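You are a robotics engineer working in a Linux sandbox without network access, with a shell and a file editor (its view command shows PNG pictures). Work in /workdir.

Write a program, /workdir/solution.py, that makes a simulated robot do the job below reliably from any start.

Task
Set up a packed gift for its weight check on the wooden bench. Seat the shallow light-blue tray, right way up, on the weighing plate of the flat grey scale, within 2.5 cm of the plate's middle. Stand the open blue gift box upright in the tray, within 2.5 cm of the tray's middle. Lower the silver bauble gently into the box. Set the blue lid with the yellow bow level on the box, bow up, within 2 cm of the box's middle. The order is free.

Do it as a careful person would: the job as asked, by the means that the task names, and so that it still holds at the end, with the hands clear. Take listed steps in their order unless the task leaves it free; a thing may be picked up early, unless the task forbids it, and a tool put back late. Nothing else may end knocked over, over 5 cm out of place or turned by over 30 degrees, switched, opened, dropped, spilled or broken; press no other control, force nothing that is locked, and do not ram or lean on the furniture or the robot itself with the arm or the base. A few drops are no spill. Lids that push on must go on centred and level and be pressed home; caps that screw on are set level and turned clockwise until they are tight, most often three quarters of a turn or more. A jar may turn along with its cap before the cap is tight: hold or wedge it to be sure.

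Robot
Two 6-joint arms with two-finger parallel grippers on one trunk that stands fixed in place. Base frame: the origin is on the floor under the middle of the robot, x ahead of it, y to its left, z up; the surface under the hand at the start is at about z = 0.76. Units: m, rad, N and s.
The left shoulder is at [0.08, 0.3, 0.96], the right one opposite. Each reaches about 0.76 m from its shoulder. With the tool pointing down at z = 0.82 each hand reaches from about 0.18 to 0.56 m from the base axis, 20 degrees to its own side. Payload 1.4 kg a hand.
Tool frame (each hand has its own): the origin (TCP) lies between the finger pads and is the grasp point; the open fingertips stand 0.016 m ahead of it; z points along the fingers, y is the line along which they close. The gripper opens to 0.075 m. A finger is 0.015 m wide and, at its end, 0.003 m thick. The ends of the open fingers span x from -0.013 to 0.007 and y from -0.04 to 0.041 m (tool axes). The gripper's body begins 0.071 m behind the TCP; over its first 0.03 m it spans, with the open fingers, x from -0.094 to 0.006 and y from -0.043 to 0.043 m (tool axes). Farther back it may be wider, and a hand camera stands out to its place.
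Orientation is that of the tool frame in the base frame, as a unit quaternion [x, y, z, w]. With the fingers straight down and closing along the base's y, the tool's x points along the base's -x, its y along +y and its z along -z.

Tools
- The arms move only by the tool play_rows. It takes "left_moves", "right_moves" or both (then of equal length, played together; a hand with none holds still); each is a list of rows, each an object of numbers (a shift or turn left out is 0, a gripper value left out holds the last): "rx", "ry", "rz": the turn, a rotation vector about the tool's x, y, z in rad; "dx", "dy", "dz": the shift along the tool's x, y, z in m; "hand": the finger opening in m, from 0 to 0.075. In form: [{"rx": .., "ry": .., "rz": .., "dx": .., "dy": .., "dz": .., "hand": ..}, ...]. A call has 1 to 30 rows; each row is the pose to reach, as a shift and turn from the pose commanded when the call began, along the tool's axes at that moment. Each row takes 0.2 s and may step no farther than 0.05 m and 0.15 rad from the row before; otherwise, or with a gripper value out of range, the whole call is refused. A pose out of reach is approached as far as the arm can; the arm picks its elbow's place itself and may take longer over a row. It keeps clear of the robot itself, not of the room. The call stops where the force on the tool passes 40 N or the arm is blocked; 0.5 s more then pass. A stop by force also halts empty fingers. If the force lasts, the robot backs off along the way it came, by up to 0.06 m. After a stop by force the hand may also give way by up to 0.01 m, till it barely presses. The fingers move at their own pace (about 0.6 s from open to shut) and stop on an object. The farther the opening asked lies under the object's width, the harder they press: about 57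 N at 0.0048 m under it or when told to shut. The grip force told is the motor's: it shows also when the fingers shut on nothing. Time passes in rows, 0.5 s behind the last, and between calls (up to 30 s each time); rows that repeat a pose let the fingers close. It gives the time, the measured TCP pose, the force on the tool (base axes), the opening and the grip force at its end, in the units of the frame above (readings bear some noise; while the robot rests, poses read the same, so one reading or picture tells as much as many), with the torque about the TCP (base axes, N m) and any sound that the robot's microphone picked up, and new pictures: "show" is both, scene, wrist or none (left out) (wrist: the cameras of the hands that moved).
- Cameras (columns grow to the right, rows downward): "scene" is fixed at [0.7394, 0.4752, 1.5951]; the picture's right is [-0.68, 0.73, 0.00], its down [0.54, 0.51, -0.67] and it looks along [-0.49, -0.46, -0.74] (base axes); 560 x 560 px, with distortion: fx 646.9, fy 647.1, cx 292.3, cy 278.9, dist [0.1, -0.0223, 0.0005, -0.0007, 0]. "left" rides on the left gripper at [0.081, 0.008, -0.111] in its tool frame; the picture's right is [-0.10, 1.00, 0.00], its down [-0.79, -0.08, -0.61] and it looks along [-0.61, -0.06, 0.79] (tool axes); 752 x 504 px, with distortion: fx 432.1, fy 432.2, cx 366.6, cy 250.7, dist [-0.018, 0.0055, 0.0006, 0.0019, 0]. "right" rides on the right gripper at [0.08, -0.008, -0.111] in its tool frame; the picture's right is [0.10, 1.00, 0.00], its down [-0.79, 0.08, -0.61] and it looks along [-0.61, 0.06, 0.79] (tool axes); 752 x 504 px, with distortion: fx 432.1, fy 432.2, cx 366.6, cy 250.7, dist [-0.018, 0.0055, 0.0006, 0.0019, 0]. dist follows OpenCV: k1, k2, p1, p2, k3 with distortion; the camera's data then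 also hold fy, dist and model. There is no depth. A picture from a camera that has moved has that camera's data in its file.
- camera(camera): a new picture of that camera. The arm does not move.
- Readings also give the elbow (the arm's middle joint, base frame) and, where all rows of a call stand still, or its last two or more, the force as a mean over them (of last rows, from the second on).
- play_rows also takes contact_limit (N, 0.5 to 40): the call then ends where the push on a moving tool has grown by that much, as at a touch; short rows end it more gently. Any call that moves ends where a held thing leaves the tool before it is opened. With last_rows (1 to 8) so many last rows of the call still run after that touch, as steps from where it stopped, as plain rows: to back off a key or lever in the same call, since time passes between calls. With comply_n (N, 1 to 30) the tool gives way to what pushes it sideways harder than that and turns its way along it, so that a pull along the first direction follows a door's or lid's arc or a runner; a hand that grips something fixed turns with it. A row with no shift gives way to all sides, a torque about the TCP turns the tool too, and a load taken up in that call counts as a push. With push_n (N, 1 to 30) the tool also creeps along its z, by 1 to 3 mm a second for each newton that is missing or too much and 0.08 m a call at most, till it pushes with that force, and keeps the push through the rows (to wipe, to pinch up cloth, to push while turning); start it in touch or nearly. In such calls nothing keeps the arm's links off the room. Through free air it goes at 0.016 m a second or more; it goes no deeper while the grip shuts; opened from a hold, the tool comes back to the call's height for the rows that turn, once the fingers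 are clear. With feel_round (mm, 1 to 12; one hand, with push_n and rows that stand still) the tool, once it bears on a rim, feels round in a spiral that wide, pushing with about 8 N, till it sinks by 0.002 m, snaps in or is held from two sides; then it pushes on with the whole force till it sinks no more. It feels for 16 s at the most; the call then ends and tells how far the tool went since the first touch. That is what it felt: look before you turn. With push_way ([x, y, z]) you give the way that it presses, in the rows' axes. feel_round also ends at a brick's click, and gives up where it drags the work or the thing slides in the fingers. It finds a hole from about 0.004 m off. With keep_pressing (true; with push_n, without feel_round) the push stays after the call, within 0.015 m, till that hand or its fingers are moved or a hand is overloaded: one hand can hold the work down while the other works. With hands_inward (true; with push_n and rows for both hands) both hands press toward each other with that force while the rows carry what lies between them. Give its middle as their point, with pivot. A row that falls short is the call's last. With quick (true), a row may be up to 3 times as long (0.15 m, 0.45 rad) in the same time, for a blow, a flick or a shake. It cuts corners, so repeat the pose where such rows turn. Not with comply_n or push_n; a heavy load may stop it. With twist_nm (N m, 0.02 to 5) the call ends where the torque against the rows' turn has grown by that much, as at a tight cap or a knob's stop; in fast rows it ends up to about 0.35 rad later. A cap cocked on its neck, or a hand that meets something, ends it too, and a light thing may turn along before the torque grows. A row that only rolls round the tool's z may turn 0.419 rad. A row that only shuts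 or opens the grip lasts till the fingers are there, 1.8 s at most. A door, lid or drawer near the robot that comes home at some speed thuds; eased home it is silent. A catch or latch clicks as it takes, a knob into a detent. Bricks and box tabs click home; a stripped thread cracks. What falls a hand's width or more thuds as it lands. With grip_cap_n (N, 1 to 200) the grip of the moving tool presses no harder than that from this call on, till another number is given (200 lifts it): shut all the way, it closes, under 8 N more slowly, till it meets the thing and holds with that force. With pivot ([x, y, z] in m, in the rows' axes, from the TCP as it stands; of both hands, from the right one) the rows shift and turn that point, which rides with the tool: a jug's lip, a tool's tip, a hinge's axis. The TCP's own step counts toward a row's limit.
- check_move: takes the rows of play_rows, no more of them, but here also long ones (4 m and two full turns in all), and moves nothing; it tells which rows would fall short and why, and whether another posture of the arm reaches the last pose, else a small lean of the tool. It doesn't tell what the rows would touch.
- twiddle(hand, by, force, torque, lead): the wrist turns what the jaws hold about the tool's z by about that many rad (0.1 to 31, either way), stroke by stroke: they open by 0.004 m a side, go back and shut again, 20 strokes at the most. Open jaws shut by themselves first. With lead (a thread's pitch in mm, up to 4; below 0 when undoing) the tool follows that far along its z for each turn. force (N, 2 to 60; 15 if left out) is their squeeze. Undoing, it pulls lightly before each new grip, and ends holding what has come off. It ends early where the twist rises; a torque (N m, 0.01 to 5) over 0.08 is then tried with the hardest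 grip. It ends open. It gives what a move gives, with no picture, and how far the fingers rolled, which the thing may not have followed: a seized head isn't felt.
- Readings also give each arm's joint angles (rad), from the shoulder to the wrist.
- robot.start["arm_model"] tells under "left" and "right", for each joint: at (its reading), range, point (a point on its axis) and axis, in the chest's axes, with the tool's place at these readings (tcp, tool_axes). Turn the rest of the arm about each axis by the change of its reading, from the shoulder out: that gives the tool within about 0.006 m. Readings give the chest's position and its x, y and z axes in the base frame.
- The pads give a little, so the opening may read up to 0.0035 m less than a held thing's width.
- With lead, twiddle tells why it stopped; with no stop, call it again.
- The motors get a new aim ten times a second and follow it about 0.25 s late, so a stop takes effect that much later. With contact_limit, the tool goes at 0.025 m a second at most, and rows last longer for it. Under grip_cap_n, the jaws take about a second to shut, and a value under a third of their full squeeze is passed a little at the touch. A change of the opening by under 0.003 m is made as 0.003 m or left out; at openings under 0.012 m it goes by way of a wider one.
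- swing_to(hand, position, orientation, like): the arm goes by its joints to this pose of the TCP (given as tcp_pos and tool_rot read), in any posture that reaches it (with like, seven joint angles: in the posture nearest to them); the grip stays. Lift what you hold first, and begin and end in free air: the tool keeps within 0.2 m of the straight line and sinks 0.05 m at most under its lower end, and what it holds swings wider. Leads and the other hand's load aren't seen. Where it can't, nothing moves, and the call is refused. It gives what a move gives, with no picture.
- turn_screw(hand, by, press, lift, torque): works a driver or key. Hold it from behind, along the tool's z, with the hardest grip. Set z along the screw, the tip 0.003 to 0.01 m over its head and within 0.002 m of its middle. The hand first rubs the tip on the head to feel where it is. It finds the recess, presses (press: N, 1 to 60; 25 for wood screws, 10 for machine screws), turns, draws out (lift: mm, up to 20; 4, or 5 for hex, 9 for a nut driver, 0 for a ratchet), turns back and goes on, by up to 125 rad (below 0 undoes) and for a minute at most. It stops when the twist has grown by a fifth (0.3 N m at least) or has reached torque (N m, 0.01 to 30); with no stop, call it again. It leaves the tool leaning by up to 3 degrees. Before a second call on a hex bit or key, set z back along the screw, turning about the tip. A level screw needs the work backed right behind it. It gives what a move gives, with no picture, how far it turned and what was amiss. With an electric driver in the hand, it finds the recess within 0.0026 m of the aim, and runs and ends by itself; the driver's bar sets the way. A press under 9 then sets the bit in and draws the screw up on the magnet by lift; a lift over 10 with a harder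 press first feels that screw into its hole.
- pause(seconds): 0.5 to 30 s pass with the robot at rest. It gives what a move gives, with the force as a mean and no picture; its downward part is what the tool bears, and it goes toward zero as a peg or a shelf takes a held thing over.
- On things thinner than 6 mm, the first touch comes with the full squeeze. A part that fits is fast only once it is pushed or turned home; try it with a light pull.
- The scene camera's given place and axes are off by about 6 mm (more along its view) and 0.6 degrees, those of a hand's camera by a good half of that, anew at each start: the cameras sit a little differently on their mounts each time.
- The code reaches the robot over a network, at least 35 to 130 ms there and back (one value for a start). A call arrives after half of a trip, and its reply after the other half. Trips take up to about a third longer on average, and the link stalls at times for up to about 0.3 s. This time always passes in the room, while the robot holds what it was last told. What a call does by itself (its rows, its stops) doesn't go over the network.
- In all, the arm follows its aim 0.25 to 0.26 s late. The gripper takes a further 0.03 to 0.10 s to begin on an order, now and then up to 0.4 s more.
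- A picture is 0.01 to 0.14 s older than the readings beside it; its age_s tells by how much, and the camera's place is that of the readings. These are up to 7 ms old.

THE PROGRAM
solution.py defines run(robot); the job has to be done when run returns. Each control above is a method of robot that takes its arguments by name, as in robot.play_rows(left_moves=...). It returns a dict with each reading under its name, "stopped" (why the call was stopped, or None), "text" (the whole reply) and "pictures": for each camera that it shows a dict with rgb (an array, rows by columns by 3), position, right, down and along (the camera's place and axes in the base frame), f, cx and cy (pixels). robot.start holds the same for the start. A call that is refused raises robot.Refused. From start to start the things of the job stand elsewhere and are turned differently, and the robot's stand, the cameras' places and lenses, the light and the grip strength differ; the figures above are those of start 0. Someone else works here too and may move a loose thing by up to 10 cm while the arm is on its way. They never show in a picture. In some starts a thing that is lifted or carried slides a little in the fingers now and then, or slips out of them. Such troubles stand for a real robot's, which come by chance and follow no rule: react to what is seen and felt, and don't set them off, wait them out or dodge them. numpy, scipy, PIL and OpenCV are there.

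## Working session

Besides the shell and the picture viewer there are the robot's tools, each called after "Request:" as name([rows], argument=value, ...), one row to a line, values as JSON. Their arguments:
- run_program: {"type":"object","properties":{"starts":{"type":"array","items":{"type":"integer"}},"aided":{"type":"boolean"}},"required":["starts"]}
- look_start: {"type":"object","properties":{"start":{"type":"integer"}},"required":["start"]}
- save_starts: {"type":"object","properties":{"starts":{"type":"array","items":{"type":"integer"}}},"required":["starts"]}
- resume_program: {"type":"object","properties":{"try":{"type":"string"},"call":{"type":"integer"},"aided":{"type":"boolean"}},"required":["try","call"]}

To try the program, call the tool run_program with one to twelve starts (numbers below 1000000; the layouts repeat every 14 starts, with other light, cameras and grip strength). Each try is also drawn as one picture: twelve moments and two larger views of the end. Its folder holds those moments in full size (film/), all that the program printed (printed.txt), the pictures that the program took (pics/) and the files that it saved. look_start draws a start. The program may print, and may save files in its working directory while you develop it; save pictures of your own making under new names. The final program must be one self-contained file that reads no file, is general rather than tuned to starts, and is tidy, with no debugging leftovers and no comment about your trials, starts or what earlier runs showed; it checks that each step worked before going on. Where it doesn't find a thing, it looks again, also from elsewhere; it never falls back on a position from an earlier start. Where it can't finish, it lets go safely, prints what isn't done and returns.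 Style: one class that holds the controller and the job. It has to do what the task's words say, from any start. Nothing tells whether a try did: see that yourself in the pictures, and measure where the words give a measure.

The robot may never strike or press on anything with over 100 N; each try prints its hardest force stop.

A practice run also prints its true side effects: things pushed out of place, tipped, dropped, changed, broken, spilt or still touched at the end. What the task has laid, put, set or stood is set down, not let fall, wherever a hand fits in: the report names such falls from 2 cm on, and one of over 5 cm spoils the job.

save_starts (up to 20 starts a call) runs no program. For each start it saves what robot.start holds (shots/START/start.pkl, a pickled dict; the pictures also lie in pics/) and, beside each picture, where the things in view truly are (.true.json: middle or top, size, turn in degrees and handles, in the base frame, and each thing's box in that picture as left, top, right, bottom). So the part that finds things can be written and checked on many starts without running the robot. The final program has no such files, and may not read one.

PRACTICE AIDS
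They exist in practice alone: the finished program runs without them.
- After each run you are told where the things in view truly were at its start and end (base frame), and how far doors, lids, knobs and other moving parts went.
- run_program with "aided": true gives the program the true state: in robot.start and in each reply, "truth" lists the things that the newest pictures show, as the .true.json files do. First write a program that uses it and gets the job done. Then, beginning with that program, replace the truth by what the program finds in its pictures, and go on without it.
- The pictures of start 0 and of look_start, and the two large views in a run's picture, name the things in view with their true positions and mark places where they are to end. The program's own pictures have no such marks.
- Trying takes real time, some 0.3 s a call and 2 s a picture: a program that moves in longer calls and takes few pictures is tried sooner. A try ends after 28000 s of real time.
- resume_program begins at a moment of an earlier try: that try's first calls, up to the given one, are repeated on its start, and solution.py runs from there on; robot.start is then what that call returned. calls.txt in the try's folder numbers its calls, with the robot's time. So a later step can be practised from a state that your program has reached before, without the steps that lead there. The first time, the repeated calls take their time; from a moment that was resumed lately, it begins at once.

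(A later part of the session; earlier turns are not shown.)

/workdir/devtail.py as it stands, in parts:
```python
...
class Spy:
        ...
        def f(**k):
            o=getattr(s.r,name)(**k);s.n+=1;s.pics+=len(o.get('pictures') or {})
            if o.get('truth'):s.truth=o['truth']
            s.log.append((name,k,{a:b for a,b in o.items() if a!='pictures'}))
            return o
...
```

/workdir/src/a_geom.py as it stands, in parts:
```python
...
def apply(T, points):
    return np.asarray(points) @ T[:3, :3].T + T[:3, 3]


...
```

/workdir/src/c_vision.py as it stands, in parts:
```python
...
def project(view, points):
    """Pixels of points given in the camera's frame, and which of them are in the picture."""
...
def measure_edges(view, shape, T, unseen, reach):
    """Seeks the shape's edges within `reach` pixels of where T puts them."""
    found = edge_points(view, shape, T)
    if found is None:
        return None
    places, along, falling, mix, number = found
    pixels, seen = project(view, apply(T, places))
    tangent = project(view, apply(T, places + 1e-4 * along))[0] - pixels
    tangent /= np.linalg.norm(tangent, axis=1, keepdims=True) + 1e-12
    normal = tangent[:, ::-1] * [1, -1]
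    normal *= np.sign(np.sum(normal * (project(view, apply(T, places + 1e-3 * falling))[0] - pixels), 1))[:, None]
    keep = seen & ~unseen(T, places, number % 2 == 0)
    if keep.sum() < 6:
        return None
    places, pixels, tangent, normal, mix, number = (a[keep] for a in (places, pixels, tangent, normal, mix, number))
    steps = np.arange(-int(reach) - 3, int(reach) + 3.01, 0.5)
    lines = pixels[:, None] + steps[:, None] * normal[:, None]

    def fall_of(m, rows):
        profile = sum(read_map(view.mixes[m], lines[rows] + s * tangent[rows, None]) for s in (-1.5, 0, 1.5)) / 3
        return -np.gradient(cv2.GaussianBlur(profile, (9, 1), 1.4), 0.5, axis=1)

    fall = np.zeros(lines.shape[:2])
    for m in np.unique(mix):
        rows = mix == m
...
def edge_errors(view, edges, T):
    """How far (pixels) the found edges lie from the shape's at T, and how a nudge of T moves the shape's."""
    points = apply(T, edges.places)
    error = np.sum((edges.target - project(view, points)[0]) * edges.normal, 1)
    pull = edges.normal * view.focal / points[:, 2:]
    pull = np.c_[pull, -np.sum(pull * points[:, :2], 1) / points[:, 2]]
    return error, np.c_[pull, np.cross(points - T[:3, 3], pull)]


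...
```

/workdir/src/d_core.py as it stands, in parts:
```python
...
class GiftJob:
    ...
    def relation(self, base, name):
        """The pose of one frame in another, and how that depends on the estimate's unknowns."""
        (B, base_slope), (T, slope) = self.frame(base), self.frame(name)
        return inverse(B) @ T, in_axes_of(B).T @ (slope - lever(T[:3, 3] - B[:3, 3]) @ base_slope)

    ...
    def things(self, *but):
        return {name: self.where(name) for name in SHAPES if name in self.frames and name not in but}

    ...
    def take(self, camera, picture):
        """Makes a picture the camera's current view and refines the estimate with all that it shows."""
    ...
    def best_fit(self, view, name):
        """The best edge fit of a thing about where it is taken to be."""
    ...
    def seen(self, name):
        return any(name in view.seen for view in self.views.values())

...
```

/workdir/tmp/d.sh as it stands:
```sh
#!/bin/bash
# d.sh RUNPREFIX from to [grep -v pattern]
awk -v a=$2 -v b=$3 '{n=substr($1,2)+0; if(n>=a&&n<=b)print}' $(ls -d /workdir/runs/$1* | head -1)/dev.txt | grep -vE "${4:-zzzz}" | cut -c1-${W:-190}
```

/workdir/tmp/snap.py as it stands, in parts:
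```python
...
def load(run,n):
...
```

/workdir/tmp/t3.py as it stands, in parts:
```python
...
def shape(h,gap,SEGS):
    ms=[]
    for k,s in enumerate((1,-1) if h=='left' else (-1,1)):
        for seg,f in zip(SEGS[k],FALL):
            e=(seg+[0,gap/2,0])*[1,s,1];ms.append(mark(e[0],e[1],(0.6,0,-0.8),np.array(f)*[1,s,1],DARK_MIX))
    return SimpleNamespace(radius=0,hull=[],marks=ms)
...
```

```bash
cd /workdir && python3 tmp/snap.py 021_start4 153 165 lid && cp tmp/a.png tmp/b.png && python3 tmp/snap.py 023_start17 152 lid && python3 - <<'EOF'
import cv2,numpy as np
a,b=cv2.imread('/workdir/tmp/a.png'),cv2.imread('/workdir/tmp/b.png')
w=max(a.shape[1],b.shape[1]);f=lambda i:np.pad(i,((0,0),(0,w-i.shape[1]),(0,0)))
cv2.imwrite('/workdir/tmp/a.png',np.vstack([f(b),f(a)]))
EOF
W=200 tmp/d.sh 021_start4 149 170 'settle|in hand'
```

```text
153 right  (lid:64/41/0.48/0.26/0.62)
165 right  (lid:87/28/0.77/0.32/0.81)
152 right  (lid:153/29/0.70/0.30/0.81)
#149 look scene pic 74  lid:49/0/1.00/0.98/s0 tray:26/0/0.70/0.91/s1 box:63/0/0.91/0.99/s0 scale:42/0/0.98/0.80/s1 (bauble:15/0/0.75/0.83)
#150 look right pic 75  lid:202/3/0.96/0.88/s2 (tray:11/0/1.00/0.82) box:37/0/0.65/0.86/s0 scale:75/0/0.95/0.69/s1
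#150    truth lid [0.421, 0.087, 0.786] [0.76, 0.812] -3.0 0 est [427.2  84.8 759.9] yaw -3.2 lean 0.0
#151 glide right 30 to [414.  85. 806.] top 837 err [-0.3 -1.3  0.  -0.3 -0.   0. ] F [-0.8, -0.6, 1.7] gap 0.0473
#152 look scene pic 76  lid:45/0/1.00/0.89/s0 tray:26/0/0.70/0.91/s1 box:63/0/0.91/0.99/s0 scale:42/0/0.98/0.81/s1 (bauble:15/0/0.75/0.84)
#153 look right pic 77  (lid:62/42/0.47/0.57) box:40/1/0.82/0.75/s17 (scale:6/9/0.25/-0.07)
#153    truth lid [0.421, 0.087, 0.786] [0.76, 0.812] -3.0 0 est [427.2  84.9 759.9] yaw -3.2 lean 0.0
#156 look scene pic 78  lid:44/0/1.00/0.90/s0 tray:26/0/0.70/0.91/s1 box:63/0/0.91/0.99/s0 scale:43/0/1.00/0.79/s1 (bauble:16/0/0.80/0.83)
#157 look right pic 79  lid:114/3/0.83/0.56/s22 box:34/2/0.69/0.81/s17 (scale:16/2/0.64/0.57)
#157    truth lid [0.421, 0.087, 0.786] [0.76, 0.812] -3.0 0 est [427.   85.3 759.8] yaw -3.2 lean 0.1
#160 look scene pic 80  lid:44/0/1.00/0.92/s0 tray:26/0/0.70/0.91/s1 box:63/0/0.91/0.99/s0 scale:43/0/1.00/0.79/s1 (bauble:16/0/0.80/0.83)
#161 look right pic 81  lid:117/16/0.74/0.55/s24 box:33/2/0.69/0.71/s17 (scale:15/2/0.62/0.51)
#161    truth lid [0.421, 0.087, 0.786] [0.76, 0.812] -3.0 0 est [427.1  85.1 759.7] yaw -3.2 lean 0.2
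#162 fingers right 0.0 {'grip_cap_n': 25} -> 0.0175 20.5 
#163 glide right 20 to [414.  87. 828.] top 828 err [-0.8 -1.6 -3.  -0.6  0.2 -0.1] F [0.8, 0.0, -1.8] gap 0.0175
#164 look scene pic 82  lid:51/0/0.98/0.95/s4 tray:26/0/0.70/0.91/s1 box:63/0/0.91/0.99/s0 scale:42/0/0.98/0.79/s1 (bauble:15/0/0.75/0.83)
#165 look right pic 83  (lid:60/27/0.41/0.72) (tray:7/0/1.00/0.31) box:45/2/0.94/0.75/s34
#165    truth lid [0.419, 0.087, 0.802] [0.775, 0.83] -11.0 1 est [426.   83.8 777.1] yaw -11.2 lean 0.7
#167 glide right 291 to [634. -41. 963.] top 964 err [-3.6  0.4 -4.5 -0.3  0.5 -0.3] F [-4.3, -2.2, -0.9] gap 0.0175
#168 look scene pic 84  lid:36/0/0.95/0.98/s2 tray:26/0/0.70/0.91/s1 box:37/0/0.82/0.63/s6 scale:40/0/1.00/0.60/s0
#169 look right pic 85  (lid:65/7/0.45/0.56)
```

View /workdir/tmp/a.png

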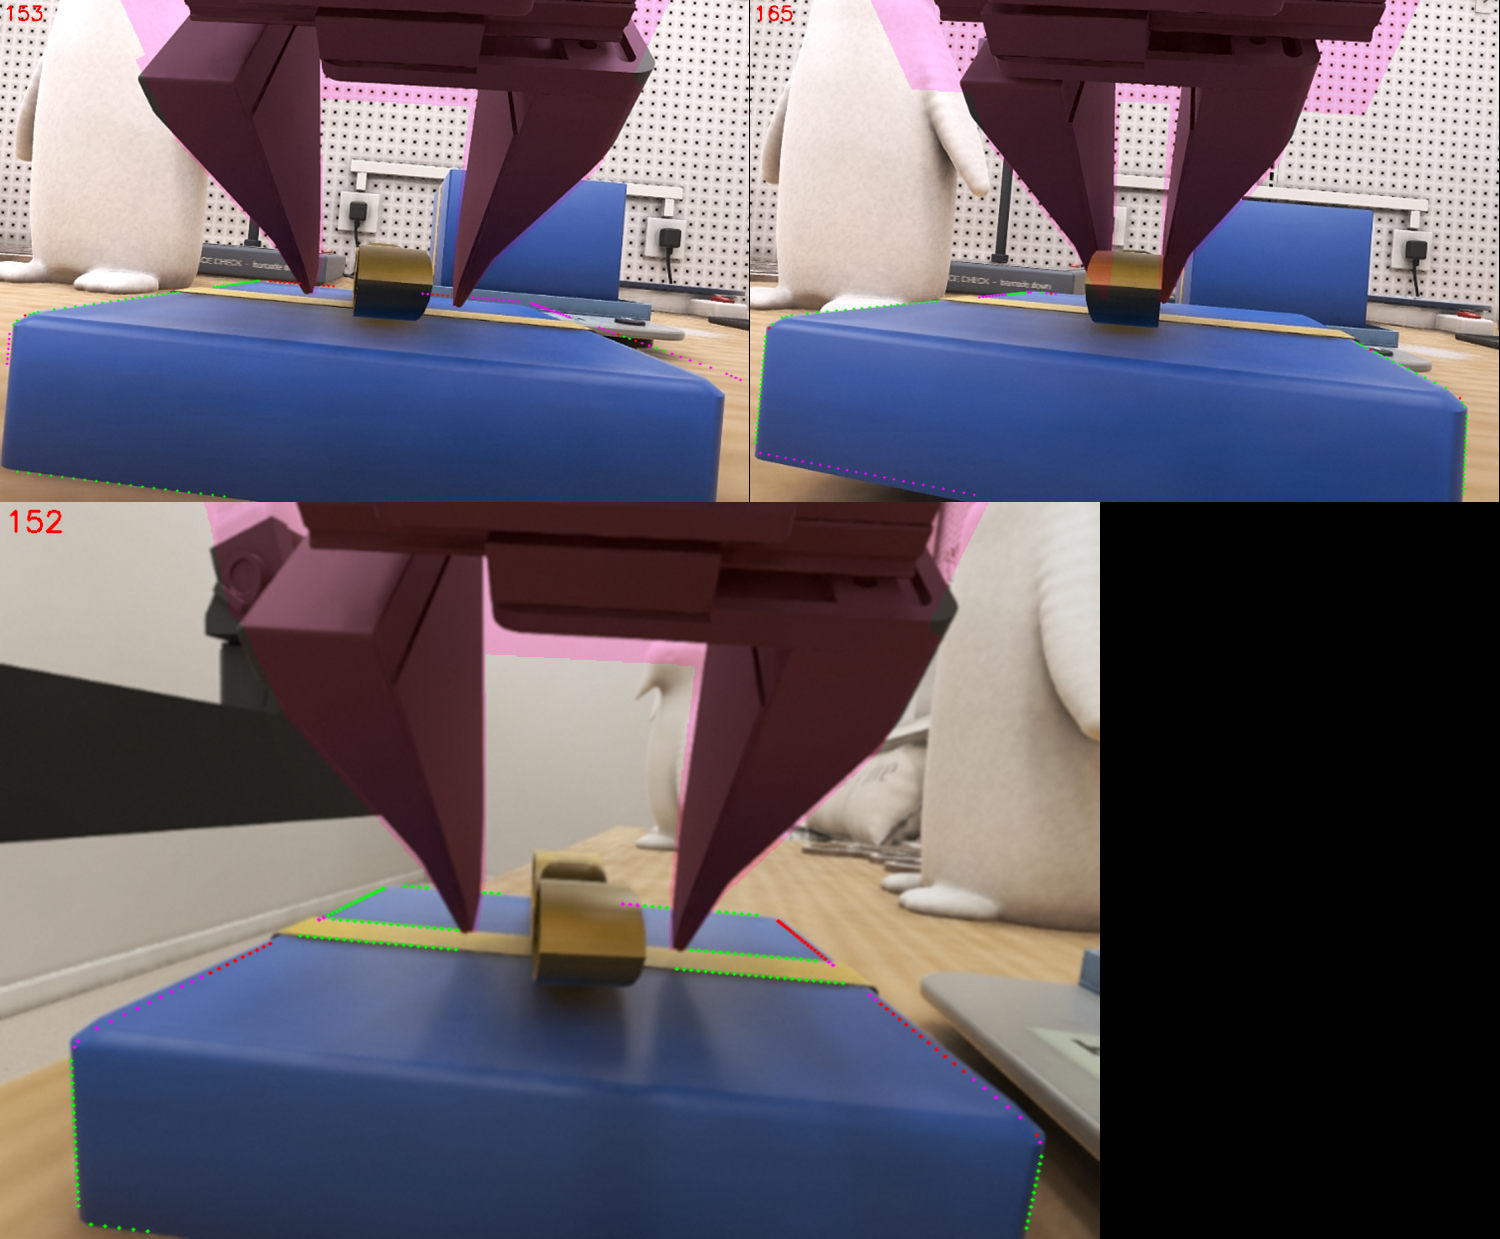

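```bash
cd /workdir && cat > tmp/t34.py <<'EOF'
exec(open('/workdir/tmp/snap.py').read().split("if __name__")[0])
import re
out={}
for run in sys.argv[2:]:
    d=sorted(glob.glob(f'/workdir/runs/{run}*'))[0]
    for l in open(d+'/dev.txt'):
        m=re.match(r'#(\d+) look (left|right)',l)
        if m and int(m[1]):
            j,c,p=load(run,int(m[1]))
            near=[n for n in j.things() if np.linalg.norm(j.relation(c+'_camera',n)[0][:3,3])<0.22]
            if not near:continue
            j.take(c,p);v=j.views[c]
            for n in near:
                f=v.seen.get(n) or j.best_fit(v,n)
                if f is not None:out[run,int(m[1]),n]=(n in v.seen,f.count,f.against,round(f.share,2),round(getattr(f,'surprise',0)),j.relation(c,n)[0])
pickle.dump(out,open(sys.argv[1],'wb'))
EOF
(python3 tmp/t34.py tmp/old1.pkl 021_start4 023_start17 024_start14 & python3 tmp/t34.py tmp/old2.pkl 024_start34 021_start10 023_start1 023_start19; wait)
python3 - <<'EOF'
def sub(path,a,b):
    s=open(path).read();assert s.count(a)==1,(path,a,s.count(a));open(path,'w').write(s.replace(a,b))
C='/workdir/src/c_vision.py'
sub(C,'''    """Seeks the shape's edges within `reach` pixels of where T puts them."""''','''    """Seeks the shape's edges within `reach` steps of where T puts them. A step is a pixel, or more close to the lens."""''')
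sub(C,'''    steps = np.arange(-int(reach) - 3, int(reach) + 3.01, 0.5)
''','''    normal *= np.clip(0.14 / apply(T, places)[:, 2:], 1, 3)
    steps = np.arange(-int(reach) - 3, int(reach) + 3.01, 0.5)
''')
sub(C,'''    """How far (pixels) the found edges lie''','''    """How many steps the found edges lie''')
sub(C,'''    error = np.sum((edges.target - project(view, points)[0]) * edges.normal, 1)
    pull = edges.normal * view.focal / points[:, 2:]
''','''    per_pixel = edges.normal / np.sum(edges.normal ** 2, 1, keepdims=True)
    error = np.sum((edges.target - project(view, points)[0]) * per_pixel, 1)
    pull = per_pixel * view.focal / points[:, 2:]
''')
EOF
(python3 tmp/t34.py tmp/new1.pkl 021_start4 023_start17 024_start14 & python3 tmp/t34.py tmp/new2.pkl 024_start34 021_start10 023_start1 023_start19; wait)
python3 - <<'EOF'
import pickle,numpy as np
L=lambda p:{**pickle.load(open(f'/workdir/tmp/{p}1.pkl','rb')),**pickle.load(open(f'/workdir/tmp/{p}2.pkl','rb'))}
o,n=L('old'),L('new');print(len(o),sum(v[0] for v in o.values()),sum(v[0] for v in n.values()))
for k in o:
    if k in n:
        d=np.linalg.norm(o[k][5][:3,3]-n[k][5][:3,3])*1000
        if o[k][0]!=n[k][0] or d>1.0 or (not n[k][0] and k[2]=='lid'):print(k,o[k][:5],n[k][:5],'%.1f'%d)
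EOF
```

```text
265 230 231
('021_start4', 19, 'tray') (True, 105, 0, np.float64(1.0), 6) (True, 103, 3, np.float64(0.97), 4) 1.8
('021_start4', 132, 'box') (True, 53, 3, np.float64(0.87), 1) (True, 61, 0, np.float64(1.0), 2) 1.1
('021_start4', 153, 'lid') (False, 64, 41, np.float64(0.48), 0) (True, 128, 17, np.float64(0.87), 4) 3.2
('021_start4', 157, 'lid') (True, 116, 13, np.float64(0.84), 21) (True, 119, 4, np.float64(0.89), 19) 1.7
('021_start4', 161, 'lid') (False, 99, 21, np.float64(0.72), 0) (True, 113, 15, np.float64(0.81), 8) 0.8
('021_start4', 165, 'lid') (False, 87, 28, np.float64(0.77), 0) (False, 90, 27, np.float64(0.8), 0) 0.0
('021_start4', 169, 'lid') (False, 82, 13, np.float64(0.61), 0) (False, 131, 22, np.float64(0.89), 0) 0.0
('023_start17', 19, 'tray') (True, 108, 0, np.float64(1.0), 23) (True, 104, 2, np.float64(0.97), 19) 1.5
('023_start17', 152, 'lid') (False, 153, 29, np.float64(0.7), 0) (True, 152, 16, np.float64(0.69), 4) 1.3
('021_start10', 42, 'tray') (True, 101, 0, np.float64(1.0), 28) (True, 98, 3, np.float64(0.96), 24) 2.0
('023_start1', 169, 'lid') (True, 94, 5, np.float64(0.72), 21) (False, 57, 6, np.float64(0.48), 0) 4.0
('023_start19', 32, 'scale') (True, 48, 0, np.float64(0.91), 9) (True, 52, 0, np.float64(1.0), 18) 1.5
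('023_start19', 166, 'lid') (True, 93, 9, np.float64(0.65), 8) (False, 113, 36, np.float64(0.8), 0) 0.9
('023_start19', 170, 'lid') (False, 73, 27, np.float64(0.46), 0) (False, 106, 20, np.float64(0.63), 0) 0.0
```

```bash
cd /workdir; ls; wc -l src/*.py devtail.py; cat build.sh
```

```text
__pycache__
build.sh
devlib.py
devtail.py
empty.py
exp1.py
exp2.py
exp3.py
exp4.py
explore1.py
explore2.py
explore3.py
pics
runs
shots
solution.py
src
start0
tmp
  150 src/a_geom.py
  312 src/b_shapes.py
  346 src/c_vision.py
  430 src/d_core.py
  155 src/e_plan.py
  245 src/f_job.py
   93 devtail.py
 1731 total
#!/bin/bash
# build.sh            -> final solution.py ; build.sh X.py -> with dev harness and X.py
cd /workdir
if [ -z "$1" ]; then cat src/*.py > solution.py; else cat src/*.py devtail.py "$@" > solution.py; fi
python3 -m py_compile solution.py
```

```bash
cd /workdir; cat src/a_geom.py src/b_shapes.py
```

```text
from contextlib import suppress
from copy import deepcopy
from itertools import combinations, product
from types import SimpleNamespace

import cv2
import numpy as np
from scipy.spatial import ConvexHull, KDTree
from scipy.spatial.transform import Rotation

UP = np.array([0.0, 0.0, 1.0])


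# ---------------------------------------------------------------- poses (4 x 4 matrices)

def pose(position=(0, 0, 0), rotation=np.eye(3)):
    T = np.zeros(np.broadcast_shapes(np.shape(position)[:-1], np.shape(rotation)[:-2]) + (4, 4))
    T[..., :3, :3], T[..., :3, 3], T[..., 3, 3] = rotation, position, 1
    return T


def turn(vector):
    return Rotation.from_rotvec(vector).as_matrix()


def flat_pose(x, y, z, yaw):
    return pose((x, y, z), turn(UP * yaw))


def inverse(T):
    return pose(-T[:3, :3].T @ T[:3, 3], T[:3, :3].T)


def apply(T, points):
    return np.asarray(points) @ T[:3, :3].T + T[:3, 3]


def apply_each(poses, points):
    return points @ poses[:, :3, :3].swapaxes(1, 2) + poses[:, None, :3, 3]


def nudged(T, change):
    """T shifted by change[:3] and turned about its own origin by change[3:], in the parent's axes."""
    return pose(T[..., :3, 3] + change[..., :3], turn(change[..., 3:]) @ T[..., :3, :3])


def shifted(T, shift):
    return pose(T[..., :3, 3] + shift, T[..., :3, :3])


def difference(A, B):
    """The change that nudges B onto A."""
    rotation = Rotation.from_matrix(A[..., :3, :3] @ B[..., :3, :3].swapaxes(-1, -2))
    return np.concatenate([A[..., :3, 3] - B[..., :3, 3], rotation.as_rotvec()], -1)


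def apart(A, B, size=0.1):
    """How far the points of a thing of this size lie from each other at two poses, roughly."""
    return np.linalg.norm(difference(A, B) * np.repeat([1, size], 3), axis=-1)


def lever(offset):
    """Turns a nudge of a frame into the nudge of a point that rides at this offset from it."""
    matrix = np.eye(6)
    matrix[:3, 3:] = np.cross(offset, np.eye(3))
    return matrix


def in_axes_of(T):
    """Turns a nudge in the axes of T into one in its parent's axes."""
    return np.kron(np.eye(2), T[:3, :3])


def yaw_of(T):
    return np.arctan2(T[1, 0], T[0, 0])


def lean_of(T):
    return np.arccos(np.clip(T[2, 2], -1, 1))


def between(A, B, spacing=0.02):
    """Poses along the straight way from A to B."""
    return nudged(A, np.linspace(0, 1, 2 + int(apart(A, B, 0.15) / spacing))[:, None] * difference(B, A))


def taut(heights):
    """The heights of a string pulled tight over these."""
    index = np.arange(len(heights))
    return np.max([np.interp(index, [0, a, b, index[-1]], heights[[0, a, b, -1]]) for a in index for b in index[a:]] + [heights], 0)


def wrapped(angle, period=2 * np.pi):
    return (angle + period / 2) % period - period / 2


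def hand_axes(heading, tilt):
    """Fingers that close level and point down, raised by tilt toward the heading."""
    return turn(UP * heading) @ turn([0, -tilt, 0]) @ np.diag([-1.0, 1.0, -1.0])


# ---------------------------------------------------------------- arms

HANDS = ("left", "right")
DRIVEN = [0, 1, 3, 4, 5, 6]
JOINT_FRICTION = np.array([0.004, 0.015, 0.007, 0.006, 0.005, 0.0045])
JOINT_JERK = np.array([0.0006, 0.002, 0.004, 0.003, 0.001, 0.001])
JOINT_JUMP = np.array([0.002, 0.01, 0.009, 0.0035, 0.003, 0.004])


def make_arm(model, chest):
    axes = np.array(model["axis"])[DRIVEN]
    return SimpleNamespace(
        points=apply(chest, model["point"])[DRIVEN], axes=axes / np.linalg.norm(axes, axis=1, keepdims=True) @ chest[:3, :3].T,
        at=np.array(model["at"])[DRIVEN], limits=np.array(model["range"])[DRIVEN].T,
        tool=chest @ pose(model["tcp"], Rotation.from_matrix(np.transpose(model["tool_axes"])).as_matrix()))


def arm_chain(arm, joints):
    """The tool's pose, its Jacobian and the joints' places, for one or many sets of joint angles."""
    T, points, axes = pose(np.zeros(joints.shape[:-1] + (3,))), [], []
    for point, axis, angle in zip(arm.points, arm.axes, (joints - arm.at).T):
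        points.append(T[..., :3, :3] @ point + T[..., :3, 3])
        axes.append(T[..., :3, :3] @ axis)
        rotation = turn(np.multiply.outer(angle, axis))
        T = T @ pose(point - rotation @ point, rotation)
    T, points, axes = T @ arm.tool, np.stack(points, -2), np.stack(axes, -2)
    return T, np.concatenate([np.cross(axes, T[..., None, :3, 3] - points), axes], -1).swapaxes(-1, -2), points


def burden(arm, tools):
    """How each joint's sag and friction scale with the reach."""
    reach = np.linalg.norm(tools[..., :2, 3] - arm.points[0, :2], axis=-1)
    return np.where(np.arange(6) == 1, 0.25 + 1.3 * reach[..., None], 1.0)


def arm_solve(arm, goals, start, rounds=25):
    """Joint angles that bring the tool to one or many poses, and how far each falls short."""
    joints, weight = np.broadcast_to(start, goals.shape[:-2] + (6,)), np.repeat([1, 0.2], 3)
    for _ in range(rounds):
        T, jacobian, _ = arm_chain(arm, joints)
        error, slope = difference(goals, T) * weight, jacobian * weight[:, None]
        short = np.linalg.norm(error, axis=-1)
        if short.max() < 1e-5:
            break
        back = slope.swapaxes(-1, -2)
        step = np.linalg.solve(back @ slope + (1e-5 + 0.02 * short[..., None, None]) * np.eye(6), back @ error[..., None])[..., 0]
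        joints = np.clip(joints + step / np.maximum(np.abs(step).max(-1, keepdims=True) / 0.4, 1), *arm.limits)
    return joints, short


# ---------------------------------------------------------------- shapes of the things and the gripper

BENCH_Z = 0.76
SCALE_HEIGHT, PLATE_MIDDLE = 0.018, np.array([0.0, 0.018, 0.018])
TRAY_FLOOR, BOX_FLOOR, WALL = 0.002, 0.004, 0.003
BOW = np.array([[-0.046, -0.01, 0.03], [0.046, 0.01, 0.052]])

# Mixes of red, green and blue that fall off across an edge, and the least fall per pixel that counts.
BLUE_MIX, COOL_MIX, GREY_MIX, GREEN_MIX, DARK_MIX, ANY_MIX = range(6)
MIXES = np.array([[-1.0, -0.2, 0.8], [-1.0, 0.0, 1.0], [-0.64, 0.0, 1.0], [-1.2, 2.4, -1.0], [-0.4, 0.0, -0.6]], np.float32)
LEAST_FALL = np.array([0.06, 0.025, 0.018, 0.025, 0.04, 0.025])
SIDES = [(np.array([a, b, 0.0]), np.array([-b, a, 0.0])) for a, b in ((1, 0), (0, 1), (-1, 0), (0, -1))]


def rounded_ring(half_x, half_y, z, radius=0.0, steps=1):
    return np.array([[sx * (half_x - radius + radius * np.cos(a)), sy * (half_y - radius + radius * np.sin(a)), z]
                     for sx in (-1, 1) for sy in (-1, 1) for a in np.linspace(0, np.pi / 2, steps)])


def mark(start, end, normal, falling, mix):
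    """An edge drawn on a face with this normal; the colour mix falls off toward `falling`."""
    return SimpleNamespace(ends=np.array([start, end], float), normal=np.array(normal, float),
                           falling=np.array(falling, float), mix=mix)


def patch(colour, normal, xs, ys, zs, weight=1.0):
    """A grid of spots that show a colour when seen from the side of the normal."""
    return [(colour, (x, y, z), normal, weight) for x in xs for y in ys for z in zs]


def make_shape(colour, mix, half, height, hull, marks, spots, symmetry, outlined=np.inf):
    """A shape whose frame is at the middle of its underside; from the height `outlined` up, its outline shows from above only."""
    for normal, along in SIDES:
        reach, width = np.abs(normal[:2]) @ half, np.abs(along[:2]) @ half
        for s in np.linspace(-0.85, 0.85, 5):
            place = normal * (reach + 0.007) + along * s * width
            spots += [("beside", place, normal, 1.0), ("beside", place + UP * height, -normal, 1.0)]
    return SimpleNamespace(colour=colour, mix=mix, half=np.array(half), height=height, hull=np.vstack(hull), marks=marks,
                           spots=[np.array(column) for column in zip(*spots)], symmetry=symmetry, radius=0.0, outlined=outlined)


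def wrapped_sides(half, low, high):
    """The marks and spots of four blue walls, two of which bear the ribbon."""
    marks = [mark((s * 0.0091, f * (half + 0.0005), low), (s * 0.0091, f * (half + 0.0005), high), (0, f, 0), (-s, 0, 0), BLUE_MIX)
             for s in (-1, 1) for f in (-1, 1)]
    levels = np.linspace(high, low, int((high - low) / 0.025) + 2)[:-1] - 0.006
    spots = [("yellow" if s == 0 and normal[1] else "blue", normal * half + along * s + UP * z, normal, 1.0)
             for normal, along in SIDES for s in (-0.056, -0.028, 0, 0.028, 0.056) for z in levels]
    return marks, spots


def tray_shape():
    spots = patch("pale", UP, np.linspace(-0.076, 0.076, 7), np.linspace(-0.061, 0.061, 6), [0.008])
    return make_shape("pale", COOL_MIX, (0.085, 0.07), 0.012, [rounded_ring(0.085, 0.0699, z) for z in (0, 0.0119)],
                      [], spots, np.pi)


def box_shape():
    half, height = 0.065, 0.0972
    marks, spots = wrapped_sides(half, 0.004, height - 0.004)
    marks += [mark(0.0646 * (n + t) + UP * height, 0.0646 * (n - t) + UP * height, n, -n, BLUE_MIX) for n, t in SIDES]
    spots += patch("liner", UP, np.linspace(-0.055, 0.055, 5), np.linspace(-0.055, 0.055, 5), [height])
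    return make_shape("blue", BLUE_MIX, (half, half), height, [rounded_ring(half, half, z) for z in (0, height)],
                      marks, spots, np.pi, height)


def lid_shape():
    half, height = 0.0696, 0.0296
    marks, spots = wrapped_sides(half, 0.002, height - 0.003)
    marks += [mark((s * 0.0091, f * 0.024, height + 0.0005), (s * 0.0091, f * 0.065, height + 0.0005), UP, (-s, 0, 0), BLUE_MIX)
              for s in (-1, 1) for f in (-1, 1)]
    spots += patch("blue", UP, (-0.061, -0.04, -0.02, 0.02, 0.04, 0.061), (-0.061, -0.038, 0.038, 0.061), [height])
    spots += patch("blue", UP, (-0.061, 0.061), (-0.013, 0.013), [height])
    spots += patch("yellow", UP, [0], np.linspace(-0.06, 0.06, 7), [height], 1.5)
    spots += patch("yellow", UP, (-0.035, -0.02, 0.02, 0.035), [0], [height + 0.015], 1.5)
    hull = [rounded_ring(half - inset, half - inset, z, 0.002, 2)
            for inset, z in ((0, 0), (0, height - 0.0034), (0.001, height - 0.001), (0.0034, height))]
    return make_shape("blue", BLUE_MIX, (half, half), height, hull, marks, spots, np.pi)


def scale_shape():
    top = SCALE_HEIGHT
    corners = [(-0.0301, -0.0975, top), (0.0301, -0.0975, top), (0.0301, -0.0731, top), (-0.0301, -0.0731, top)]
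    marks = [mark(corners[i], corners[(i + 1) % 4], UP, SIDES[i - 1][0], GREEN_MIX) for i in range(4)]
    spots = patch("grey", UP, np.linspace(-0.074, 0.074, 6), np.linspace(-0.06, 0.098, 6), [top])
    spots += patch("grey", UP, (-0.07, -0.045), [-0.095], [top]) + patch("button", UP, [0.055], [-0.086], [top], 2.0)
    spots += patch("green", UP, (-0.023, 0.023), (-0.091, -0.08), [top], 1.5)
    hull = [rounded_ring(0.085 - inset, 0.1102 - inset, z, 0.019 - inset, 5) for inset, z in ((0, 0.0161), (0.0016, top))]
    return make_shape("grey", GREY_MIX, (0.085, 0.11), top, hull, marks, spots, 2 * np.pi)


def bauble_shape():
    """The frame is at the ball's middle; the spots lie on a disc that faces the camera, y upward."""
    radius = 0.03
    spots = [(colour, (share * radius * np.cos(a), share * radius * np.sin(a) + lift, 0), UP, 1.0)
             for colour, share, lift, count in (("shiny", 0.25, 0.004, 6), ("shiny", 0.6, 0.006, 12), ("beside", 1.2, 0, 18))
             for a in np.arange(count) * 2 * np.pi / count]
    return SimpleNamespace(colour="shiny", mix=ANY_MIX, half=np.array([radius, radius]), height=radius, radius=radius,
                           spots=[np.array(column) for column in zip(*spots)], symmetry=0.0)


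SHAPES = dict(lid=lid_shape(), tray=tray_shape(), box=box_shape(), scale=scale_shape(), bauble=bauble_shape())

# A finger's outline as the hand's camera sees it, and the solids that hide the view: x, outward from the pad, z.
FINGER_EDGES = (((0.005, 0.0032, 0.0175), (0.005, 0.0068, -0.0025), (0, 1, 0)),
                ((0.005, 0.0083, -0.0105), (0.005, 0.0189, -0.0355), (0, 1, 0)),
                ((-0.012, 0.0004, 0.0115), (-0.029, -0.001, -0.0235), (0, -1, 0)),
                ((0.003, -0.0006, 0.0193), (0.003, 0.0026, 0.0193), (0.6, 0, 0.8)))
FINGER_SOLIDS = (((0.003, 0, 0.02), (0.003, 0.003, 0.02), (-0.012, 0, 0.016), (0.005, 0.008, -0.007), (-0.022, -0.001, -0.01)),
                 ((0.005, 0.008, -0.007), (-0.022, -0.001, -0.01), (0.005, 0.024, -0.046), (0.006, 0.024, -0.066),
                  (-0.05, -0.001, -0.066), (-0.05, 0.016, -0.036)),
                 ((-0.05, 0.016, -0.036), (-0.094, 0.024, -0.056), (-0.094, 0.024, -0.07), (-0.094, 0.008, -0.07),
                  (-0.01, 0.02, -0.066)))
PALM_SOLID = np.array([[x, y, z] for x, z in ((0.006, -0.06), (0.006, -0.11), (-0.05, -0.1)) for y in (-0.045, 0.045)])
OPEN = 0.075


def cuboid(xs, ys, zs):
    return np.array([(x, y, z) for x in xs for y in ys for z in zs])


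WRIST_SOLIDS = [cuboid((-0.094, 0.006), (-0.045, 0.045), (-0.085, -0.066)), cuboid((-0.078, -0.01), (-0.034, 0.034), (-0.15, -0.085)),
                cuboid((-0.12, -0.01), (-0.034, 0.034), (-0.2, -0.135)), cuboid((0.072, 0.1), (-0.02, 0.02), (-0.13, -0.105)),
                cuboid((-0.01, 0.08), (-0.012, 0.012), (-0.124, -0.11))]


def finger_shape(gap):
    marks = [mark(*(np.array([a, b]) + [0, gap / 2, 0]) * [1, side, 1], (0.6, 0, -0.8), np.array(falling) * [1, side, 1], DARK_MIX)
             for side in (-1, 1) for a, b, falling in FINGER_EDGES]
    return SimpleNamespace(radius=0.0, hull=[], marks=marks)


def gripper_solids(gap):
    return [PALM_SOLID] + [(np.array(solid) + [0, gap / 2, 0]) * [1, side, 1] for side in (-1, 1) for solid in FINGER_SOLIDS]


def bounds_of(name):
    """The low and high corners of one block that stands for a thing."""
    shape = SHAPES[name]
    if shape.radius:
        return np.full(3, -0.85 * shape.radius), np.full(3, 0.85 * shape.radius)
    return np.r_[-shape.half, 0], np.r_[shape.half, shape.height]


def arm_links(arm):
    """Solids round the upper arm and the forearm."""
    places = arm_chain(arm, arm.joints)[2]
    corners = cuboid((-0.025, 0.025), (-0.025, 0.025), (-0.025, 0.025))
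    return [np.vstack([places[i] + corners, places[i + 1] + corners]) for i in (1, 2, 3)]


def open_walls(half_x, half_y, height, floor):
    return [((-half_x, -half_y, 0), (half_x, half_y, floor))] + [
        ((x0, y0, 0), (x1, y1, height)) for x0, y0, x1, y1 in (
            (-half_x, -half_y, WALL - half_x, half_y), (half_x - WALL, -half_y, half_x, half_y),
            (-half_x, -half_y, half_x, WALL - half_y), (-half_x, half_y - WALL, half_x, half_y))]


# What a thing is made of when it comes to keeping clear of it: blocks with their low and high corners.
BLOCKS = {name: np.array(blocks) for name, blocks in dict(
    tray=open_walls(0.085, 0.07, 0.012, TRAY_FLOOR), box=open_walls(0.065, 0.065, 0.097, BOX_FLOOR),
    lid=[((-0.07, -0.07, 0), (0.07, 0.07, 0.03)), BOW],
    scale=[((-0.085, -0.11, 0), (0.085, 0.11, SCALE_HEIGHT)), ((0.045, -0.096, 0), (0.065, -0.076, 0.024))],
    bauble=[((-0.008, -0.008, 0), (0.008, 0.008, 0.045))],
    hand=[(solid.min(0), solid.max(0)) for solid in WRIST_SOLIDS + gripper_solids(OPEN)],
    chest=[((-0.3, -0.41, -0.165), (0.154, 0.41, -0.106)), ((-0.3, -0.04, -0.5), (0.04, 0.04, 0.7)),
           ((-0.3, 0.26, -0.16), (0.1, 0.34, 0.04)), ((-0.3, -0.34, -0.16), (0.1, -0.26, 0.04))]).items()}


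def distance_to(name, T, points):
    local = apply(inverse(T), points)
    distance = np.linalg.norm(local, axis=-1) - SHAPES[name].radius if name == "bauble" else np.inf
    for low, high in BLOCKS[name]:
        beyond = np.maximum(low - local, local - high)
        distance = np.minimum(distance, np.linalg.norm(np.maximum(beyond, 0), axis=-1) + np.minimum(beyond.max(-1), 0))
    return distance


def filled(solids, spacing=0.012):
    """Points that fill convex solids, given by their corners."""
    points = [np.linspace(a, b, 2 + int(np.linalg.norm(b - a) / spacing)) for solid in solids for a, b in combinations(solid, 2)]
    points = np.vstack(solids + points)
    return points[np.unique(np.round(points / spacing), axis=0, return_index=True)[1]]


def hand_points(gap):
    return np.vstack([filled(gripper_solids(gap), 0.008), filled(WRIST_SOLIDS, 0.02)])


def thing_points(name):
    points = filled([cuboid(*zip(*bounds_of(name)))], 0.015)
    if name == "bauble":
        return np.vstack([points / np.maximum(np.linalg.norm(points, axis=1, keepdims=True), 0.01), -UP]) * SHAPES[name].radius
    return points


def depth_among(things, points):
    """How far the points have to rise to be over the bench and over every thing they stand above or in."""
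    depth = BENCH_Z - points[:, 2].min()
    for name, T in things.items():
        local = apply(inverse(T), points)
        over = (np.abs(local[:, :2]) < SHAPES[name].half + 0.005).all(1)
        depth = np.max((BLOCKS[name][:, 1, 2].max() - local[:, 2])[over], initial=depth)
    return depth


# ---------------------------------------------------------------- grips

TILTS = np.radians(np.arange(5, 62, 4))
TIP = np.array([[0.003, 0, 0.02], [-0.012, 0, 0.016]])
HEADINGS = np.radians(np.arange(0, 360, 10))


def pinch(x, y, z, heading, tilt):
    """The tool's pose with the lower end of its fingertips at a place."""
    axes = hand_axes(heading, tilt)
    tip = TIP @ axes.T
    return pose(np.array([x, y, z]) - np.r_[(axes @ [-0.004, 0, 0.013])[:2], tip[:, 2].min()], axes)


def wall_grips(name, low):
    half = SHAPES[name].half - WALL / 2
    return [(pinch(*(normal[:2] * half + way * shift * along[:2]), low, np.arctan2(way * along[1], way * along[0]), tilt),
             tilt + 12 * abs(shift))
            for normal, along in SIDES for way in (-1, 1) for shift in (-0.03, -0.015, 0, 0.015, 0.03) for tilt in TILTS]


def bow_grips():
    return [(pinch(0, 0, 0.032, heading, tilt), tilt) for heading in (0, np.pi) for tilt in TILTS]


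def round_grips(place, point, cost):
    """Grips from all sides that have a point of the pads (tool frame) at a place (the heading along x)."""
    return [(flat_pose(0, 0, 0, heading) @ pose(place, hand_axes(0, tilt)) @ pose(-np.array(point)), tilt + cost)
            for heading in HEADINGS for tilt in TILTS]


def make_hold(grips, opening, widths, parting, rise, squeeze, delicate=False):
    """Tool poses (in the thing's frame) with their costs, the fingers' gap before and during the hold and how much
    it widens after, the height to come down from, and the grip force."""
    poses, costs = (np.array(column) for column in zip(*grips))
    return SimpleNamespace(poses=poses, costs=costs, opening=opening, widths=widths, parting=parting, rise=rise,
                           squeeze=squeeze, delicate=delicate)


# A hold round the bauble's ball is the surer one. Held by its cap it reaches farther into a box that stands far off.
HOLDS = dict(
    tray=[make_hold(wall_grips("tray", TRAY_FLOOR + 0.001), 0.024, (0.0002, 0.009), 0.012, 0.025, 25)],
    box=[make_hold(wall_grips("box", SHAPES["box"].height - 0.028), 0.036, (0.0002, 0.009), 0.019, 0.042, 25)],
    lid=[make_hold(bow_grips(), 0.046, (0.01, 0.026), 0.019, 0.03, 25)],
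    bauble=[make_hold(round_grips((0, 0, 0), (-0.004, 0, 0.008), 0), OPEN, (0.05, 0.062), 0.0065, 0.042, 12),
            make_hold(round_grips((-0.0012, 0, 0.0319), (0.005, 0, 0.017), 8), 0.036, (0.009, 0.02), 0.012, 0.028, 15, True)])


# ---------------------------------------------------------------- ways of setting things down

# In the order of the job: what each thing goes on, its place there, and how far it may end from that.
BASES = dict(tray="scale", box="tray", bauble="box", lid="box")
SEATS = dict(tray=PLATE_MIDDLE, box=UP * TRAY_FLOOR, bauble=UP * (BOX_FLOOR + 0.03), lid=UP * 0.0704)
SLACK = dict(tray=(0.02, 0.02, 0.01), box=(0.02, 0.006, 0.005), bauble=(0.045, 0.045, 0.02), lid=(0.006, 0.006, 0.006))
LEAN_SLACK = dict(tray=0.1, box=0.042, bauble=np.inf, lid=0.05)
OFF_MIDDLE = 0.02

# Stages: lean, shift toward the low side, height over the seat. The box and the lid fit closely: they go in with
# one side low, slide till that side bears, and only then come level.
STAGES = dict(tray=((0, 0, 0.022), (0, 0, 0.01), (0, 0, 0)),
              box=((0.12, -0.007, 0.028), (0.12, -0.007, 0.004), (0.12, 0.004, 0.003), (0.11, 0.004, -0.002),
                   (0, 0.003, -0.001), (0, 0.002, 0)),
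              lid=((0.19, 0.006, 0.042), (0.19, 0.006, 0.017), (0.19, -0.005, 0.017), (0, -0.0065, 0.014), (0, -0.0005, 0)))


def floor_at(name, things, places):
    """The height at which a thing would stand at each of these places."""
    floor = np.full(len(places), BENCH_Z)
    while name in BASES:
        base = BASES[name]
        if base in things:
            over = (np.abs(apply(inverse(things[base]), places)[:, :2]) < SHAPES[base].half).all(1)
            floor[over] = np.maximum(floor[over], things[base][2, 3] + SEATS[name][2] - SHAPES[name].radius)
        name = base
    return floor


def way_in(name, offset, yaw, low, cost=0.0):
    """A thing's poses at each stage, in the frame of its base, and the point of it that leads."""
    pivot = np.r_[low * SHAPES[name].half * (name in ("box", "lid")), 0]
    low, turned = np.r_[low, 0], flat_pose(0, 0, 0, yaw)
    axis = np.cross(UP, low) / np.linalg.norm(low)
    poses = [pose(SEATS[name] + np.r_[offset, lift] + pivot + shift * low, turn(axis * lean)) @ pose(-pivot) @ turned
             for lean, shift, lift in STAGES[name]]
    return SimpleNamespace(poses=np.array(poses), lead=apply(inverse(turned), pivot), cost=cost)


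def ways_in(name, offset, yaw, homeward):
    """The ways onto a base, in whose frame the thing now has this yaw and the arm stands toward `homeward`."""
    low = np.where(homeward < 0, -1, 1) * [name == "lid", 1]
    return [way_in(name, offset, goal, low, 0.12 * abs(wrapped(goal - yaw)))
            for goal in np.arange(0, 4, 2 if name == "tray" else 1) * np.pi / 2]


def ways_down(grip, homeward):
    """The bauble's ways down the box. They end `short` of its floor only where the hand cannot go deeper."""
    away = min((normal for normal, _ in SIDES), key=lambda normal: normal[:2] @ homeward)
    ways = []
    for swing, tilt in product(np.radians([-20, -10, 0, 10, 20]), TILTS[3:]):
        high, low = (hand_axes(np.arctan2(away[1], away[0]) + swing, tilt + more) @ grip[:3, :3].T for more in (0.17, 0))
        for offset, short in product((-0.008, 0, 0.008, 0.016, 0.024), (0, 0.008, 0.016, 0.026, 0.036)):
            places = SEATS["bauble"] + np.outer([-0.008, offset, offset], away) + np.outer([0.106, short + 0.035, short], UP)
            ways.append(SimpleNamespace(poses=pose(places, np.array([high, low, low])), lead=UP * 0.03,
                                        cost=12 * abs(offset) + 2 * lean_of(low) + 500 * short))
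    return ways
```

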